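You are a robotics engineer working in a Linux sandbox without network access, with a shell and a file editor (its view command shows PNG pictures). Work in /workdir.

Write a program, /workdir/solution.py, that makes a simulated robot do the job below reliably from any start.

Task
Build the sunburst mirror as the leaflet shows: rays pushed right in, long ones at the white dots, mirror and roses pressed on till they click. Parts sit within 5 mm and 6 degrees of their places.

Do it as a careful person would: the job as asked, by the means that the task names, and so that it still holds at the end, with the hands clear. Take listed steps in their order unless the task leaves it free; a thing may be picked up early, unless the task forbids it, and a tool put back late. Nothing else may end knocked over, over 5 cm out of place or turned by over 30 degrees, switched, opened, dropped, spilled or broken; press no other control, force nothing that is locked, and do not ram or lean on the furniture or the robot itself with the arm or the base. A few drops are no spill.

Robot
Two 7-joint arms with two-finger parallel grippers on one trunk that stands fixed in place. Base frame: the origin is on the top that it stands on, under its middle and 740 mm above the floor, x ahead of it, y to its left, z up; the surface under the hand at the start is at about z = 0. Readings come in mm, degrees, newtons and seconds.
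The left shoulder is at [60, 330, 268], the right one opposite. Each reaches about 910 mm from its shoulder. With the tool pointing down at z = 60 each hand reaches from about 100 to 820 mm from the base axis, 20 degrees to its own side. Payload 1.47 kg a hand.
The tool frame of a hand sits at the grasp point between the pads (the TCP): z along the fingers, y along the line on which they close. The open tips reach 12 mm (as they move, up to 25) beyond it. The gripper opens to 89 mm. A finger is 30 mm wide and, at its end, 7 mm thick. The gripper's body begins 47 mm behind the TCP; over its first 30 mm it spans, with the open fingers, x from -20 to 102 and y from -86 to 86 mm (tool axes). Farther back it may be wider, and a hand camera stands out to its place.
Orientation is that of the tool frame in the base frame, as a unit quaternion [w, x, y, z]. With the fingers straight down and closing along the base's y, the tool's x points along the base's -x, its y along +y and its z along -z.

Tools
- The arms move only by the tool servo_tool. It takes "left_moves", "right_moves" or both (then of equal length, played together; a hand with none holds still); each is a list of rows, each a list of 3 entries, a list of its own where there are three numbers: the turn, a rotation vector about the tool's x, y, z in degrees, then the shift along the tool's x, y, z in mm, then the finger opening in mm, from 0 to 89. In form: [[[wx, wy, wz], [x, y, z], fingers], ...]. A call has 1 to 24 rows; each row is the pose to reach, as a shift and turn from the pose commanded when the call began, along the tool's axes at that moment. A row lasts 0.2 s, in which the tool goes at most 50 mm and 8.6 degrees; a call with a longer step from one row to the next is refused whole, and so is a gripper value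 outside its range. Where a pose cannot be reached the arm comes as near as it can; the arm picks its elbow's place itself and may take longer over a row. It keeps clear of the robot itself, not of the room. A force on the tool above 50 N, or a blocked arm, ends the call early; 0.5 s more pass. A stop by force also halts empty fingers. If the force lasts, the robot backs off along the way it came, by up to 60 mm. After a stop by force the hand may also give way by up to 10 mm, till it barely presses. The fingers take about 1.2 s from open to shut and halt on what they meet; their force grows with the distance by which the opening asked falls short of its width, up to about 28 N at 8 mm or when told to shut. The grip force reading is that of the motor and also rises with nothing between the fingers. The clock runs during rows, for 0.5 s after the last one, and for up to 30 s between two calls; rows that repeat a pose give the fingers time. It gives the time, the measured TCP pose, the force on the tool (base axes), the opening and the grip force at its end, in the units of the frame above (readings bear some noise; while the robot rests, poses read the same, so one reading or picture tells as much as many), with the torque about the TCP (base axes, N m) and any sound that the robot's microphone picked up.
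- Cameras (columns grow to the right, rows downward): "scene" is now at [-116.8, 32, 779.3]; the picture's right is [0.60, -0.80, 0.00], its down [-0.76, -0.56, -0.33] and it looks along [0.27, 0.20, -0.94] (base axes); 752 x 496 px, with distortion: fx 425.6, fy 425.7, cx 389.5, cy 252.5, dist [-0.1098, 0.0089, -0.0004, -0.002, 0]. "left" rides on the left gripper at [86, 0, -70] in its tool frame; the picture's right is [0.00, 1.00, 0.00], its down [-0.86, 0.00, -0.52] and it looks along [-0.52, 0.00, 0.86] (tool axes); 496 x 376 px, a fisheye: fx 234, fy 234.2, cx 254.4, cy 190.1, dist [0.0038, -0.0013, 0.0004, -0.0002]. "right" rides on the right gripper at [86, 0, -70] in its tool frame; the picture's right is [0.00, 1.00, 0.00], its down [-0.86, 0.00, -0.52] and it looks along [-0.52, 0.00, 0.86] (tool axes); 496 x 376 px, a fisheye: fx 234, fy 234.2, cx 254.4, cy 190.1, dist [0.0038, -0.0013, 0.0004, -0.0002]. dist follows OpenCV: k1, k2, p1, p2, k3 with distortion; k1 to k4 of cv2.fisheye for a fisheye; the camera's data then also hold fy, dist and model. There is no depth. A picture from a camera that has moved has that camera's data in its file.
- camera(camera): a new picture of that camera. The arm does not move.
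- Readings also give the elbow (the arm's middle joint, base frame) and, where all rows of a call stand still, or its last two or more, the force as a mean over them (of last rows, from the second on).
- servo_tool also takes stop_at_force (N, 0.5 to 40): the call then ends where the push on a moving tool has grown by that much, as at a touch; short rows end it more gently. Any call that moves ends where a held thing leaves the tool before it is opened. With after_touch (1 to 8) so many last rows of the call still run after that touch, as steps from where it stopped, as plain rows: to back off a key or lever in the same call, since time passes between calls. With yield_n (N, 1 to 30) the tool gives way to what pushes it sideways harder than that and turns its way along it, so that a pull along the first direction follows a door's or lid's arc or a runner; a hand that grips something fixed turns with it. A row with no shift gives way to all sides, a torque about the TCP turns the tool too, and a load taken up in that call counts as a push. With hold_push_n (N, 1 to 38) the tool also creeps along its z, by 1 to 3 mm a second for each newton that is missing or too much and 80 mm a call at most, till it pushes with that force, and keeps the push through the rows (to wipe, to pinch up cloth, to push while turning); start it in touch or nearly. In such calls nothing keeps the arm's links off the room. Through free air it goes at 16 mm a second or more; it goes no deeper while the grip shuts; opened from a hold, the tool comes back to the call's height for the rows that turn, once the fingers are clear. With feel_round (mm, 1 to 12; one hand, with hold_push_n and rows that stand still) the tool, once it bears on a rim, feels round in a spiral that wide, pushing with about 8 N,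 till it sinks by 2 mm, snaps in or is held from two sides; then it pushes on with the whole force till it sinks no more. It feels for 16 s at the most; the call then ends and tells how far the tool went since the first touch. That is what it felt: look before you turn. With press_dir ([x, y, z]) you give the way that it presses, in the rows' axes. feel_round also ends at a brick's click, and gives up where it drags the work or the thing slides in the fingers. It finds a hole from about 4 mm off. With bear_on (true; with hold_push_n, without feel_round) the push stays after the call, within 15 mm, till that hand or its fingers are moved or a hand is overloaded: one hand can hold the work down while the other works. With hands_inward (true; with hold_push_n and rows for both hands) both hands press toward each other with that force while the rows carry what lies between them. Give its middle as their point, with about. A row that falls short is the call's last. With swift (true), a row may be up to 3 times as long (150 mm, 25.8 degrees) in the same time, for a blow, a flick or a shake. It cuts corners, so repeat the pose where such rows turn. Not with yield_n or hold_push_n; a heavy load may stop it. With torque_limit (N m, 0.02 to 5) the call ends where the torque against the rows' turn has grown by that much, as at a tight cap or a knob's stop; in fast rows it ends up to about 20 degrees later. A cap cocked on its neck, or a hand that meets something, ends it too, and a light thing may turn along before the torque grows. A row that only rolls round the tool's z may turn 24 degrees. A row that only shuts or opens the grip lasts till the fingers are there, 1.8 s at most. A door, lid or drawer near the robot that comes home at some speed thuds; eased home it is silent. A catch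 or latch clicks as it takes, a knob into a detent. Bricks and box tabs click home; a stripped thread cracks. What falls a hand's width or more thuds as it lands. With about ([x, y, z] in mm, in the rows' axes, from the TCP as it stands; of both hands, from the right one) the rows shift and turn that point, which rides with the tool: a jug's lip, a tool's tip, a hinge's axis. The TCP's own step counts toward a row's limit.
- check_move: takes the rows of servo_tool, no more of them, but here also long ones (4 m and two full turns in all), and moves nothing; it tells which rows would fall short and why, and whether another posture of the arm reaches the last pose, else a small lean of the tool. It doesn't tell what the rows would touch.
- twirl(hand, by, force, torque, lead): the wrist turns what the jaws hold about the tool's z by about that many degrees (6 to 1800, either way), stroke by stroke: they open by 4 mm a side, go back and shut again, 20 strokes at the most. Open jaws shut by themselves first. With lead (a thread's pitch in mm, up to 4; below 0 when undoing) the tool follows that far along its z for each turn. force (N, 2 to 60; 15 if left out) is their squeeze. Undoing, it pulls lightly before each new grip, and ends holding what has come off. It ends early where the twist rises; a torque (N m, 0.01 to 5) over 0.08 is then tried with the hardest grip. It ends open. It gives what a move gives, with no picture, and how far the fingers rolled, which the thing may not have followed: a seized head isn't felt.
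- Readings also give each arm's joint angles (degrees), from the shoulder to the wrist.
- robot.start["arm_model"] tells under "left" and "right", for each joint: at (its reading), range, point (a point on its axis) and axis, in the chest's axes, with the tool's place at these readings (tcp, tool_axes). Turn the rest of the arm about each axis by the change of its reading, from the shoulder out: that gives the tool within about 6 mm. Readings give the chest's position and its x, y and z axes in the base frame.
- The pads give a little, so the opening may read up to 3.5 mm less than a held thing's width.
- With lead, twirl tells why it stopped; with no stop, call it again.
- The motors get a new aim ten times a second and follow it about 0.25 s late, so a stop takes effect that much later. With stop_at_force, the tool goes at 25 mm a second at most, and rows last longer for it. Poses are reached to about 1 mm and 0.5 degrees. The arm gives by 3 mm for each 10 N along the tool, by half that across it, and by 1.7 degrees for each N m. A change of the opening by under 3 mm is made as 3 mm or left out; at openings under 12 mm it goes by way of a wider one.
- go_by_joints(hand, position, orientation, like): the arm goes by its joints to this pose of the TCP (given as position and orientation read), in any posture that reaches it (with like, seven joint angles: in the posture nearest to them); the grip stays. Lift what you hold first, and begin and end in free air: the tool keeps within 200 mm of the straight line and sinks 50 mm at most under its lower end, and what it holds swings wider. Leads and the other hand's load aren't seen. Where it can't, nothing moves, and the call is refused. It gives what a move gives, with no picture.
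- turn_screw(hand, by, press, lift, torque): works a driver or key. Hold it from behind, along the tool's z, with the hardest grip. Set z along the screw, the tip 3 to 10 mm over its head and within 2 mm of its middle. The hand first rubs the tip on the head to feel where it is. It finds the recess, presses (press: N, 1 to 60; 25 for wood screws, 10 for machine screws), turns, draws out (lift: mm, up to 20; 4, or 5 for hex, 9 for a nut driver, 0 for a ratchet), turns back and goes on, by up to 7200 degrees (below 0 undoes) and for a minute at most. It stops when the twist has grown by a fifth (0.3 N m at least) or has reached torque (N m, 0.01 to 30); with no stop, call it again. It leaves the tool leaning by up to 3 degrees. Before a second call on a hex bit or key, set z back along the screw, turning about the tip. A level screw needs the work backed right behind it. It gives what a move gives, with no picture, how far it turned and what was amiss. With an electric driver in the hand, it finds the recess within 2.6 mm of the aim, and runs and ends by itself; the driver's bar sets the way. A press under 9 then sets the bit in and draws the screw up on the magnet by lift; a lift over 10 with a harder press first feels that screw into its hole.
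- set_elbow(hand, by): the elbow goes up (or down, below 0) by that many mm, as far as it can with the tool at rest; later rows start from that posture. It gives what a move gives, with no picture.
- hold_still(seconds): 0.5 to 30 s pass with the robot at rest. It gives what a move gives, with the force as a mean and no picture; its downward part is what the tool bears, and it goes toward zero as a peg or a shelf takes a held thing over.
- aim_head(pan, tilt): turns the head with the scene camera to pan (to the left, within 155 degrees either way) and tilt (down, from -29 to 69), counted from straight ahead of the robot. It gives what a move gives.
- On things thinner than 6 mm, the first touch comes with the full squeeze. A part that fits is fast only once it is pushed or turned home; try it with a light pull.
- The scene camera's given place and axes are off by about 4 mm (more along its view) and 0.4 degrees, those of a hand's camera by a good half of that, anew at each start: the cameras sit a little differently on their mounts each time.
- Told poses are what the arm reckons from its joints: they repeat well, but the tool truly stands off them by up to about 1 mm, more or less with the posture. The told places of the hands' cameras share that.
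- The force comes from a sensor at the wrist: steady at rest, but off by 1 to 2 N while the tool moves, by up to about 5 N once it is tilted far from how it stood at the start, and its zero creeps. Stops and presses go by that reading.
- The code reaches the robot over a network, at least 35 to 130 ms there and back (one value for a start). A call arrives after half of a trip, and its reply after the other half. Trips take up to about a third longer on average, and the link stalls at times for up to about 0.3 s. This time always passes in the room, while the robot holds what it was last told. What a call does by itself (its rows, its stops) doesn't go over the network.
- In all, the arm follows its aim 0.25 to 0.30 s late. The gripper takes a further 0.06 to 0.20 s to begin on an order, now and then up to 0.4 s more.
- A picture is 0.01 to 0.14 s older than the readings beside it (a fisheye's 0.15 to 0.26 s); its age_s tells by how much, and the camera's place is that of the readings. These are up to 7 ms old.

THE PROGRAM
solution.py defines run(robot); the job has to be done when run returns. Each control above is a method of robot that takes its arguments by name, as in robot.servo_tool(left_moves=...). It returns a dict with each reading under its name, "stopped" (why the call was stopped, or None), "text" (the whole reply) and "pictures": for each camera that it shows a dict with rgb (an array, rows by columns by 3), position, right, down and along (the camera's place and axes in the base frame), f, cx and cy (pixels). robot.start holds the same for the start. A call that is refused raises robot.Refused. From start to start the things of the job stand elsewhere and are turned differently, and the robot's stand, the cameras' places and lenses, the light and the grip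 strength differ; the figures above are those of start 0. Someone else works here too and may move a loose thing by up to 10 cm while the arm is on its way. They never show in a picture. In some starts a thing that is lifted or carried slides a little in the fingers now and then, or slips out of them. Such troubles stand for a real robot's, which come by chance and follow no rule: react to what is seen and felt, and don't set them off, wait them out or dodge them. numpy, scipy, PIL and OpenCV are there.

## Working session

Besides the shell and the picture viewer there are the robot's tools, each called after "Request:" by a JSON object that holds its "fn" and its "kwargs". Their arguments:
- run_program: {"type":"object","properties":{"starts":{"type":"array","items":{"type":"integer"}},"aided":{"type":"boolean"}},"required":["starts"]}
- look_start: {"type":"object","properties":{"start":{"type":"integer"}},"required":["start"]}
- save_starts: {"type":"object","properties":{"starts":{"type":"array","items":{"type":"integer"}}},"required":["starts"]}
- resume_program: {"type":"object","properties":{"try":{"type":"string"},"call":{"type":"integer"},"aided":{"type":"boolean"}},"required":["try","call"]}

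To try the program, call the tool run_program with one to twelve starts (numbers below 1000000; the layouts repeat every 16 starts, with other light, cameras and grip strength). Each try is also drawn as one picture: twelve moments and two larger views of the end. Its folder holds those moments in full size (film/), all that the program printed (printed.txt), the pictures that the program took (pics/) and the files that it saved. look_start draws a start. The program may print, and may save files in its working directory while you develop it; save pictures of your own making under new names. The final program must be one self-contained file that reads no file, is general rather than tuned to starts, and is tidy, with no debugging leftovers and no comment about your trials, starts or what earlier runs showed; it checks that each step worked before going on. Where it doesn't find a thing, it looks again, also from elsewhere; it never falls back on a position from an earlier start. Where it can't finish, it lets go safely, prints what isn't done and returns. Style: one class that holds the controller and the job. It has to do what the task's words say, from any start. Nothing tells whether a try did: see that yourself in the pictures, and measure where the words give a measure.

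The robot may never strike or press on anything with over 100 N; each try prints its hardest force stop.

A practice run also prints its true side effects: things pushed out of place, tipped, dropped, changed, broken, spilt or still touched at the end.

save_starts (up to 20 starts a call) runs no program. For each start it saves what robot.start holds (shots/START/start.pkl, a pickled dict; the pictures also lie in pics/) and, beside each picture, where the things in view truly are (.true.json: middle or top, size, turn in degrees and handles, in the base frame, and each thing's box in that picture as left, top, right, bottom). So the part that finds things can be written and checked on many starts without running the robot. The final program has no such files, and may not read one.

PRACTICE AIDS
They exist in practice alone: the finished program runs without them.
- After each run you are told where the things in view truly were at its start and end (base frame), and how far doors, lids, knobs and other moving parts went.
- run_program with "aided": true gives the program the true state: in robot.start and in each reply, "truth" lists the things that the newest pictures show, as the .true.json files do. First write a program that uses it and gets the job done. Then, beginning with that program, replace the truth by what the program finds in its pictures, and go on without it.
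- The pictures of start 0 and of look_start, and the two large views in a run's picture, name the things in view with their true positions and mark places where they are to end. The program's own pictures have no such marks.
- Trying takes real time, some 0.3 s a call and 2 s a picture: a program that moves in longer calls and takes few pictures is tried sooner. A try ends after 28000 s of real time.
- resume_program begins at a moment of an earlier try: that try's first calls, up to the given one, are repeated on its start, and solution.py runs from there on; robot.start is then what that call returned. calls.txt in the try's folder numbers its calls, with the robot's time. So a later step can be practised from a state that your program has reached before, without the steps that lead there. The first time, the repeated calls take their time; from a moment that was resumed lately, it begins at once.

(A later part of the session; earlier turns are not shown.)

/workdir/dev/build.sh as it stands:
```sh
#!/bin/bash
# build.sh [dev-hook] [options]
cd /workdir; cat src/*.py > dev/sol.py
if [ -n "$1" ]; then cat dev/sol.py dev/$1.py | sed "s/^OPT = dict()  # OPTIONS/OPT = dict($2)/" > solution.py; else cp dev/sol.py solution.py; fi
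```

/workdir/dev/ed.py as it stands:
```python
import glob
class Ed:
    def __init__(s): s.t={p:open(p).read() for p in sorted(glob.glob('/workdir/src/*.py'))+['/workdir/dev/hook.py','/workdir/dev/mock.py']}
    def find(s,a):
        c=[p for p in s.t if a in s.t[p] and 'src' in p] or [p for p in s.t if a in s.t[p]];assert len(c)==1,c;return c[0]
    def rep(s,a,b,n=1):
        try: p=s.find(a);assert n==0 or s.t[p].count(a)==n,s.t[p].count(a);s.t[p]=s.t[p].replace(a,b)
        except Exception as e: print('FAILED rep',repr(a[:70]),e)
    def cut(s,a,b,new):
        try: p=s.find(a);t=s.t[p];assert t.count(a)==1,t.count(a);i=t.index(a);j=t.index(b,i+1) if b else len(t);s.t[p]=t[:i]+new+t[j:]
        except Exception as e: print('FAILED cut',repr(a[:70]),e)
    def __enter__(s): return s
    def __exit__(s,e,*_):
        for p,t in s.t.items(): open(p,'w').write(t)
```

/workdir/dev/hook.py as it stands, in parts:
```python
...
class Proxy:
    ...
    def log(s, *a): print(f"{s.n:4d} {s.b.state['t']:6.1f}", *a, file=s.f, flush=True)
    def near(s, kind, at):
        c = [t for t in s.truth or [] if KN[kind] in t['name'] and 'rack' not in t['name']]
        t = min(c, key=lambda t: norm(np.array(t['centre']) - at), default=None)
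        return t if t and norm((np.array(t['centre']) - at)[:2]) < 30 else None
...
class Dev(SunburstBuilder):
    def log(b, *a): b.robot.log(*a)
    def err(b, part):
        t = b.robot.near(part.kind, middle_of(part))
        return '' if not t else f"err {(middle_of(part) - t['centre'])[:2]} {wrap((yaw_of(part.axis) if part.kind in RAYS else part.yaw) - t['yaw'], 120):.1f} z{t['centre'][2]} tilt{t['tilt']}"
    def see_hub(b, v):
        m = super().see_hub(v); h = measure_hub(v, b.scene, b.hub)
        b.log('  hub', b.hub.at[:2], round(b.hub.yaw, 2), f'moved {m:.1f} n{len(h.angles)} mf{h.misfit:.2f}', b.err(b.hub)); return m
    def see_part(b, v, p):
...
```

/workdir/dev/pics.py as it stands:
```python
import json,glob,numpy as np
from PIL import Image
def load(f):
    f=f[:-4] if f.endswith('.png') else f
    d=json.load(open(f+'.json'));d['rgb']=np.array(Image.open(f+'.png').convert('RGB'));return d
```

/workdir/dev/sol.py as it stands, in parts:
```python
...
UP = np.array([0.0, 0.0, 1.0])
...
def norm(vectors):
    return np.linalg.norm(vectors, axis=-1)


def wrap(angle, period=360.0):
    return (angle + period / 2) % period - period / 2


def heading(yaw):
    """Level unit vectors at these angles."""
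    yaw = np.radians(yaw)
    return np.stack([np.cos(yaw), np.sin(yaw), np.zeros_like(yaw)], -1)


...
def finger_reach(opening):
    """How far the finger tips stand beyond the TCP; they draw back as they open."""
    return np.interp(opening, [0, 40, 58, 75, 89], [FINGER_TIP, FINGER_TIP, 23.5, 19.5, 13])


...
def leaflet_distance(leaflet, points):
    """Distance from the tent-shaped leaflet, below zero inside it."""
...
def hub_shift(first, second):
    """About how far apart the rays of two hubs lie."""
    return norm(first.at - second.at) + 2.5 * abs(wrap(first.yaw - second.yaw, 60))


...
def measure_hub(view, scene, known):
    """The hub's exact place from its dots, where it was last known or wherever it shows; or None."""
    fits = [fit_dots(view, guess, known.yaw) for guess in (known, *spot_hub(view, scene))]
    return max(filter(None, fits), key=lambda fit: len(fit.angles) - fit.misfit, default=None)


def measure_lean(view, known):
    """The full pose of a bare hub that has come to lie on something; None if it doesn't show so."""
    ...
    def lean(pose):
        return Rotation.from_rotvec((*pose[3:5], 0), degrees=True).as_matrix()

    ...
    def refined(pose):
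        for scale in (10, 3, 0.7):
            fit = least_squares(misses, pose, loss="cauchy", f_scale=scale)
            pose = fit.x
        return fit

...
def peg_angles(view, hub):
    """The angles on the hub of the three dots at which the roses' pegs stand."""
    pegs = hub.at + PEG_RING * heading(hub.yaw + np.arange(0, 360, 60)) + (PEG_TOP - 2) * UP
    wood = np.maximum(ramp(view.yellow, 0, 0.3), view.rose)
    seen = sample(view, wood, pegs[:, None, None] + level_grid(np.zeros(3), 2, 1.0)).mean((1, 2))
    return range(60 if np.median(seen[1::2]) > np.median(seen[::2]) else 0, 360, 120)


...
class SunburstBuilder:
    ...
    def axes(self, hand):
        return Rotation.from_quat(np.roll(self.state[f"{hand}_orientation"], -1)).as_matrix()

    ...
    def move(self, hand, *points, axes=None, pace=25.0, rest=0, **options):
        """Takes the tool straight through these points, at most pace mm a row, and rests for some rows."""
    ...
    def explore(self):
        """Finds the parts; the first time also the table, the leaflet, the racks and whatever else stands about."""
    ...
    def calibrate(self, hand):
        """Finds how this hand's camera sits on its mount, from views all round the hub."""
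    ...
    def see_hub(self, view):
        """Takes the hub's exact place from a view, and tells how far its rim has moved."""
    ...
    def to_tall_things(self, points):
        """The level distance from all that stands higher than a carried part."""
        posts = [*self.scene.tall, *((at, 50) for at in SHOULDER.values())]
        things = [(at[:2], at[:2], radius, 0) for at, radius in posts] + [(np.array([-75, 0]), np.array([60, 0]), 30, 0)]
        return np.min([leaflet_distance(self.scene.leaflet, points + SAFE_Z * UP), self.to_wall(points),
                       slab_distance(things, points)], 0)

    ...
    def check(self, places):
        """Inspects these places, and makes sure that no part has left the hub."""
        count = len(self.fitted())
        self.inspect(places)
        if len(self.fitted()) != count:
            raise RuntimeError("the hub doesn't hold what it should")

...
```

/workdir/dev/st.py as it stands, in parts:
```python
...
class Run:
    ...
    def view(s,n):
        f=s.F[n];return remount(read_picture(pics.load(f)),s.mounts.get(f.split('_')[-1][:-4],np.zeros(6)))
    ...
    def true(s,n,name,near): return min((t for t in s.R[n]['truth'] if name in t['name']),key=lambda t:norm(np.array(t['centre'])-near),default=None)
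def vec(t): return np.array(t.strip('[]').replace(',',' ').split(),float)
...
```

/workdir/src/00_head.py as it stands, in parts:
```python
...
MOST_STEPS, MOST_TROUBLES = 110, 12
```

```bash
cd /workdir && cp -r src src_027 && cat > /tmp/e1.py <<'EOF'
import sys;sys.path.insert(0,'/workdir/dev')
from ed import Ed
with Ed() as e:
    e.cut('    def refined(pose):\n','def peg_angles(view, hub):','''    def refined(pose):
        for scale in (10, 3, 0.7):
            fit = least_squares(misses, pose, loss="cauchy", f_scale=scale, max_nfev=40)
            pose = fit.x
        return fit

    fits = [refined([*known.at[:2], z, 0, 0, yaw]) for z in (0, 20) for yaw in range(0, 60, 10)]
    fits = [fit for fit in fits if -10 < fit.x[2] < 50 and (norm(fit.fun.reshape(6, 2)) < 1.2).sum() >= 4]
    pose = min(fits, key=lambda fit: fit.cost).x if fits else np.zeros(6)
    if pose[2] < 1 or pose[2] + 3 * norm(pose[3:5]) < 9:
        return None
    return Record(at=pose[:3], yaw=known.yaw + wrap(pose[5] - known.yaw, 60), lean=lean(pose))


''')
    e.rep('''    def see_hub(self, view):
        """Takes the hub's exact place from a view, and tells how far its rim has moved."""
        hub = measure_hub(view, self.scene, self.hub)
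''','''    def see_hub(self, view, may_lean=False):
        """Takes the hub's exact place from a view, and tells how far its rim has moved."""
        hub = may_lean and measure_lean(view, self.hub) or measure_hub(view, self.scene, self.hub)
''')
    e.rep("        self.hub.at, self.hub.yaw = hub.at, hub.yaw\n","        self.hub.at, self.hub.yaw, self.hub.lean = hub.at, hub.yaw, lean_of(hub)\n")
    e.rep("            return self.see_hub(view)\n","            return self.see_hub(view, may_lean=not self.fitted())\n")
    e.rep('''def hub_shift(first, second):
    """About how far apart the rays of two hubs lie."""
    return norm(first.at - second.at) + 2.5 * abs(wrap(first.yaw - second.yaw, 60))
''','''def hub_shift(first, second):
    """About how far apart the rays of two hubs lie."""
    return norm((first.at - second.at) * (1, 1, 8)) + 2.5 * abs(wrap(first.yaw - second.yaw, 60))
''')
    e.rep('''def part_balls(part):''','''def lean_of(part):
    """How a part that lies on something is turned out of the level."""
    return getattr(part, "lean", np.eye(3))


def part_balls(part):''')
    e.rep('''    return np.array([(*(part.at + 10 * UP + rim * way), 10) for way in heading(np.arange(0, 360, 30 if rim > 30 else 60))])
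''','''    ways = heading(np.arange(0, 360, 30 if rim > 30 else 60))
    return np.array([(*(part.at + lean_of(part) @ (10 * UP + rim * way)), 10) for way in ways])
''')
    e.rep('''    return (contact - depth * axes[:, 2], axes) if depth <= finger_reach(opening) else None''','''    if depth > finger_reach(opening):
        return None
    return part.at + lean_of(part) @ (contact - depth * axes[:, 2] - part.at), lean_of(part) @ axes''')
    e.rep('''            self.move(plan.hand, lifted, lifted - 62 * self.held.axes[:, 2], pace=16)
''','''            self.move(plan.hand, lifted, lifted - 62 * self.held.axes[:, 2], pace=16)
            self.held.axes, part.lean = lean_of(part).T @ self.held.axes, np.eye(3)
''')
    e.rep('''        load = part_balls(part)
        load[:, :3] = (load[:, :3] - position) @ axes
''','''        centres, radii = np.hsplit(part_balls(part), [3])
        room = np.minimum(self.to_tall_things(centres), leaflet_distance(self.scene.leaflet, centres))
        load = np.c_[(centres - position) @ axes, np.minimum(radii[:, 0], room - 5)]
''')
    e.rep('''        if self.site and hub_shift(self.hub, self.site) < 200:
''','''        if self.site and hub_shift(self.hub, self.site) < (200 if self.fitted() else 50):
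''')
    e.rep('''        self.check([place for place in self.places if place.filled or place.kind == "mirror"])
''','''        self.check([place for place in self.places if place.filled or place.kind == "mirror"])
        if len(self.loose + self.fitted()) < len(self.places):  # the hub may have covered a part
            self.explore()
''')
    e.rep('''        if near:
            self.calibrate(near[0])''','''        if near and (not self.site or hub_shift(self.hub, self.site) < 100):
            self.calibrate(near[0])''')
EOF
dev/py /tmp/e1.py && dev/build.sh && cat > /tmp/p8.py <<'EOF'
import sys;sys.path.insert(0,'/workdir/dev')
from st import *
import sol
np.set_printoptions(precision=1)
n0=0;ts=[]
for d in sorted(glob.glob('/workdir/runs/02[237]_*')):
    try: R=Run(d.split('/')[-1])
    except Exception: continue
    fitted=False
    for n,l in R.L:
        fitted|=l.startswith('FIT')
        m=re.match(r'take hub \w+ \[(.*?)\]',l)
        if m and not fitted:
            k=min((k for k in R.F if k>n),default=None)
            if not k: continue
            H=R.true(k,'hub',vec(m[1]))
            if not H or norm((H['centre']-vec(m[1]))[:2])>40: continue
            t=time.time();r=sol.measure_lean(R.view(k),Record(at=vec(m[1]),yaw=0));ts.append(time.time()-t)
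            if r is None:
                if H['tilt']>0: print(d[-11:],k,'MISSED',H['tilt'])
                n0+=1;continue
            print(d[-11:],k,H['tilt'],np.degrees(np.arccos(r.lean[2,2])).round(1),r.at+r.lean@(16.5*UP)-H['centre'])
print(n0,max(ts))
EOF
dev/py /tmp/p8.py
```

```text
027_start31 240 19 19.0 [-0.3 0.2 0.4]
027_start31 242 19 19.2 [-0.2 0.1 0.3]
027_start31 303 19 18.1 [-0.8 0.4 -0.6]
027_start31 305 19 18.6 [-0.1 0.4 -0.3]
027_start31 338 18 17.7 [-0.5 0.9 -0.6]
027_start31 399 14 14.4 [-0.5 0.6 0.4]
027_start31 424 14 14.5 [-0.3 0.3 0.2]
027_start31 479 14 14.7 [-0.8 -0.1 0 ]
45 0.46290063858032227
```

```bash
cd /workdir && ls runs/027_start31/*.pkl | tr '\n' ' '; dev/build.sh hook "troubles=3,cap=1500,run='027_start31',call=237,upto=1"
```

```text
runs/027_start31/replies.pkl runs/027_start31/state138.pkl runs/027_start31/state174.pkl runs/027_start31/state237.pkl runs/027_start31/state300.pkl runs/027_start31/state31.pkl runs/027_start31/state335.pkl runs/027_start31/state396.pkl runs/027_start31/state421.pkl runs/027_start31/state47.pkl runs/027_start31/state476.pkl runs/027_start31/state67.pkl runs/027_start31/state76.pkl runs/027_start31/state91.pkl runs/027_start31/world138.pkl runs/027_start31/world174.pkl runs/027_start31/world237.pkl runs/027_start31/world300.pkl runs/027_start31/world31.pkl runs/027_start31/world335.pkl runs/027_start31/world396.pkl runs/027_start31/world421.pkl runs/027_start31/world476.pkl 
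```

Request:
{"fn": "resume_program", "kwargs": {"try": "027_start31", "call": 237, "aided": true}}

```text
start 31: the program ran to its end; ended at 446 s after 3 calls; force stops 0; side effects: none; picture: runs/028_start31/film.png
truly, at the start (base frame, mm): sunburst hub middle [76.0, -140.0, 16.0], turned 93.0 degrees; long rosebud ray middle [89.0, 69.0, 18.0], turned 96.0 degrees; long rosebud ray middle [129.0, 73.0, 18.0], turned 96.0 degrees; long rosebud ray middle [169.0, 78.0, 18.0], turned 96.0 degrees; long rosebud ray middle [208.0, 82.0, 18.0], turned 96.0 degrees; long rosebud ray middle [248.0, 87.0, 18.0], turned 96.0 degrees; long rosebud ray middle [288.0, 91.0, 18.0], turned 96.0 degrees; short pearl ray middle [-14.0, -605.0, 18.0], turned -91.0 degrees; short pearl ray middle [26.0, -606.0, 18.0], turned -91.0 degrees; short pearl ray middle [66.0, -606.0, 18.0], turned -91.0 degrees; short pearl ray middle [106.0, -607.0, 18.0], turned -91.0 degrees; short pearl ray middle [146.0, -608.0, 18.0], turned -91.0 degrees; short pearl ray middle [186.0, -609.0, 18.0], turned -91.0 degrees; round gilt mirror middle [256.0, -513.0, 6.0], turned 67.0 degrees; pink paper rose middle [212.0, -225.0, 15.0], turned 46.0 degrees; pink paper rose middle [337.0, -95.0, 15.0], turned -71.0 degrees
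truly, at the end (base frame, mm): sunburst hub middle [302.0, -558.0, 37.0], turned -85.0 degrees; long rosebud ray middle [89.0, 69.0, 18.0], turned 96.0 degrees; long rosebud ray middle [129.0, 73.0, 18.0], turned 96.0 degrees; long rosebud ray middle [169.0, 78.0, 18.0], turned 96.0 degrees; long rosebud ray middle [208.0, 82.0, 18.0], turned 96.0 degrees; long rosebud ray middle [248.0, 87.0, 18.0], turned 96.0 degrees; long rosebud ray middle [288.0, 91.0, 18.0], turned 96.0 degrees; short pearl ray middle [-14.0, -602.0, 18.0], turned -92.0 degrees; short pearl ray middle [26.0, -603.0, 18.0], turned -92.0 degrees; short pearl ray middle [66.0, -605.0, 18.0], turned -92.0 degrees; short pearl ray middle [106.0, -606.0, 18.0], turned -92.0 degrees; short pearl ray middle [146.0, -608.0, 18.0], turned -92.0 degrees; round gilt mirror middle [257.0, -512.0, 6.0], turned 67.0 degrees; pink paper rose middle [212.0, -225.0, 15.0], turned 46.0 degrees; pink paper rose middle [337.0, -95.0, 15.0], turned -71.0 degrees; pink paper rose middle [299.0, -603.0, 15.0], turned -89.0 degrees
Traceback (most recent call last):
  File "solution.py", line 1664, in grasp
    if self.see_part(self.look(hand), part) > 9 or not grasp_pose(part, plan.style):
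       ~~~~~~~~~~~~~^^^^^^^^^^^^^^^^^^^^^^^
  File "solution.py", line 2222, in see_part
    m = super().see_part(v, p)
  File "solution.py", line 1397, in see_part
    return self.see_hub(view, may_lean=not self.fitted())
           ~~~~~~~~~~~~^^^^^^^^^^^^^^^^^^^^^^^^^^^^^^^^^^
TypeError: Dev.see_hub() got an unexpected keyword argument 'may_lean'
calls 240 real 9 cpu 2
```

```bash
cd /workdir && python3 - <<'EOF'
s=open('dev/hook.py').read()
s=s.replace('''    def see_hub(b, v):
        m = super().see_hub(v); h = measure_hub(v, b.scene, b.hub)
''','''    def see_hub(b, v, **k):
        m = super().see_hub(v, **k); h = measure_hub(v, b.scene, b.hub)
        if b.hub.at[2] or not h: b.log('  LEAN', b.hub.at, b.hub.lean[:, 2] * 57.3, round(m, 1), b.err(b.hub)); return m
''')
open('dev/hook.py','w').write(s)
EOF
dev/build.sh hook "troubles=3,cap=1500,run='027_start31',call=237,upto=1"
```

```text
(no output)
```

Request:
{"fn": "resume_program", "kwargs": {"try": "027_start31", "call": 237, "aided": true}}

```text
start 31: the program ran to its end; ended at 540 s after 52 calls; force stops 0; side effects: none; picture: runs/029_start31/film.png
truly, at the start (base frame, mm): sunburst hub middle [76.0, -140.0, 16.0], turned 93.0 degrees; long rosebud ray middle [89.0, 69.0, 18.0], turned 96.0 degrees; long rosebud ray middle [129.0, 73.0, 18.0], turned 96.0 degrees; long rosebud ray middle [169.0, 78.0, 18.0], turned 96.0 degrees; long rosebud ray middle [208.0, 82.0, 18.0], turned 96.0 degrees; long rosebud ray middle [248.0, 87.0, 18.0], turned 96.0 degrees; long rosebud ray middle [288.0, 91.0, 18.0], turned 96.0 degrees; short pearl ray middle [-14.0, -605.0, 18.0], turned -91.0 degrees; short pearl ray middle [26.0, -606.0, 18.0], turned -91.0 degrees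; short pearl ray middle [66.0, -606.0, 18.0], turned -91.0 degrees; short pearl ray middle [106.0, -607.0, 18.0], turned -91.0 degrees; short pearl ray middle [146.0, -608.0, 18.0], turned -91.0 degrees; short pearl ray middle [186.0, -609.0, 18.0], turned -91.0 degrees; round gilt mirror middle [256.0, -513.0, 6.0], turned 67.0 degrees; pink paper rose middle [212.0, -225.0, 15.0], turned 46.0 degrees; pink paper rose middle [337.0, -95.0, 15.0], turned -71.0 degrees
truly, at the end (base frame, mm): sunburst hub middle [299.0, -777.0, 16.0], turned 169.0 degrees; long rosebud ray middle [89.0, 69.0, 18.0], turned 96.0 degrees; long rosebud ray middle [128.0, 73.0, 18.0], turned 96.0 degrees; long rosebud ray middle [168.0, 78.0, 18.0], turned 96.0 degrees; long rosebud ray middle [208.0, 82.0, 18.0], turned 96.0 degrees; long rosebud ray middle [381.0, -683.0, 11.0], turned 49.0 degrees; long rosebud ray middle [287.0, 91.0, 18.0], turned 96.0 degrees; short pearl ray middle [-14.0, -602.0, 18.0], turned -92.0 degrees; short pearl ray middle [26.0, -603.0, 18.0], turned -92.0 degrees; short pearl ray middle [66.0, -605.0, 18.0], turned -92.0 degrees; short pearl ray middle [106.0, -606.0, 18.0], turned -92.0 degrees; short pearl ray middle [146.0, -608.0, 18.0], turned -92.0 degrees; short pearl ray middle [36.0, -852.0, 6.0], turned 144.0 degrees; round gilt mirror middle [253.0, -513.0, 5.0], turned 66.0 degrees; pink paper rose middle [212.0, -225.0, 15.0], turned 46.0 degrees; pink paper rose middle [337.0, -95.0, 15.0], turned -71.0 degrees
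Not fitted: long at 60 degrees, long at 120 degrees, long at 180 degrees, long at 240 degrees, long at 300 degrees, short at 30 degrees, short at 90 degrees, short at 150 degrees, short at 210 degrees, short at 270 degrees, short at 330 degrees, mirror at 0 degrees, rose at 0 degrees, rose at 120 degrees, rose at 240 degrees.
calls 289 real 129 cpu 7
```

```bash
cd /workdir; grep -v "feel" runs/029_start31/log.txt | cut -c1-200 | head -80
```

```text
 237  440.1 SETHUB [ 300. -776.] 49.0
 237  440.1  take hub right [ 296. -561.    0.] [270, 0, 0, 0] 19
 240  445.5   LEAN [ 297.7 -561.1   21.7] [14.1 12.9 54. ] 22.0 err [-4.3 -3.1] -1.2 z37.0 tilt19
 240  445.5  take hub right [ 297.7 -561.1   21.7] [270, 0, 0, 0] 16
 242  448.0   LEAN [ 298.  -561.3   21.3] [13.9 12.9 54.1] 0.9 err [-4.  -3.3] -1.5 z37.0 tilt19
 247  455.0    inhand hub [-0.7 -5.5 -0.3] tilt 19 w 9.9 26.0
 247  456.7  lay hub right [ 300. -776.    0.] 3
 248  456.7    inhand hub [0.8 0.5 0.6] tilt 0 w 9.9 25.5
 256  472.6   hub [ 299.7 -776.5] 48.4 moved 1.2 n6 mf0.18 err [0.7 0.5] 0.4 z16.0 tilt0
 256  472.6   inspect m0:EMPTY
 256  472.6 FIT long 0
 256  472.6  take long right [247.6  86.3  18. ] [0, 0, 0, 0] 37
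 261  484.1   part long [247.5  87.5  18. ] moved 1.3 mf1.7 err [-0.5  0.5] 0.3 z18.0 tilt0
 266  490.7    inhand long [ 0.9 -0.5  0.1] tilt 0 w 8.1 25.9
 273  504.2   hub [ 299.4 -776.4] 48.42 moved 0.4 n5 mf0.12 err [0.4 0.6] 0.4 z16.0 tilt0
 273  504.2   sits long 0 True [82.  -0.  16.3] [ 0.8  0.  -0. ]
 278  514.8   touch 0.8
 287  534.9   hub [ 298.8 -776.5] 48.64 moved 0.8 n6 mf0.25 err [-0.2  0.5] -0.4 z16.0 tilt0
 287  534.9   inspect l0:-0.1(0.2,11)
```

```bash
cd /workdir && cat > /tmp/e2.py <<'EOF'
import sys;sys.path.insert(0,'/workdir/dev')
from ed import Ed
with Ed() as e:
    e.rep("PATIENCE = 18","PATIENCE = 24")
    e.rep("MOST_STEPS, MOST_TROUBLES = 110, 12","MOST_STEPS, MOST_TROUBLES = 140, 14")
EOF
dev/py /tmp/e2.py; dev/build.sh hook "cap=6000"; rm -rf src_030; cp -r src src_030; cat /tmp/fd.py; cat /tmp/fin.py
```

```text
import sys;sys.path.insert(0,'/workdir/dev')
from st import *
np.set_printoptions(precision=1)
E=collections.defaultdict(list)
for d in sorted(glob.glob('/workdir/runs/'+sys.argv[1]+'_*')):
    L=open(d+'/log.txt',errors='ignore').read().splitlines();cur=None;prev={}
    for l in L:
        m=re.search(r'(FIT|PUSH) (long|short) (\d+)',l)
        if m: cur=m[2][0]+m[3]
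        if ' inspect ' in l:
            now={a:(float(g.split('/')[0]),float(t)) for a,g,t in re.findall(r'([ls]\d+):([-\d./]+)\(([-\d.]+),',l)}
            for a,(g,t) in now.items():
                if a==cur or a in prev and prev[a][0]!=g: E[a[0],a==cur].append(g-t)
            prev=now;cur=None
    a=pickle.load(open(d+'/replies.pkl','rb'))
    T=[o['truth'] for n,_,o in a if o.get('truth') and sum('ray' == t['name'][-3:] for t in o['truth'])==12 and any('hub' in t['name'] for t in o['truth'])]
    if not T: continue
    T=T[-1];H=[t for t in T if 'hub' in t['name']][0];h=np.array(H['centre']);dev=[]
    for t in T:
        if t['name'][-3:]=='ray':
            lg='long' in t['name'];y=yaw_of(t['centre']-h);y0=y-wrap(y-H['yaw']-(0 if lg else 30),60)
            dev.append((round(float(norm(t['centre']-at_height(h+(124.5 if lg else 97)*heading(y0),12.3))),1),round(float(np.hypot(wrap(t['yaw']-y0),np.degrees(np.arctan((12.3-t['centre'][2])/(70 if lg else 42))))),1)))
    print(d[-8:],sorted(x[0] for x in dev)[-4:],sorted(x[1] for x in dev)[-3:])
for k,e in E.items(): print(k,len(e),np.percentile(e,[1,10,50,90,99]),np.std(e).round(2))
import sys;sys.path.insert(0,'/workdir/dev')
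from st import *
for d in sorted(glob.glob('/workdir/runs/'+sys.argv[1]+'_*')):
    L=open(d+'/log.txt',errors='ignore').read()
    print(d[-11:],{k:L.count(k) for k in ('PUSH','SETHUB','PRESS','TROUBLE','REFUSED',' lay ','SQUARE','judge','thud','!! posture')},re.findall(r'TROUBLE (.{20,40})',L)[:3])
```

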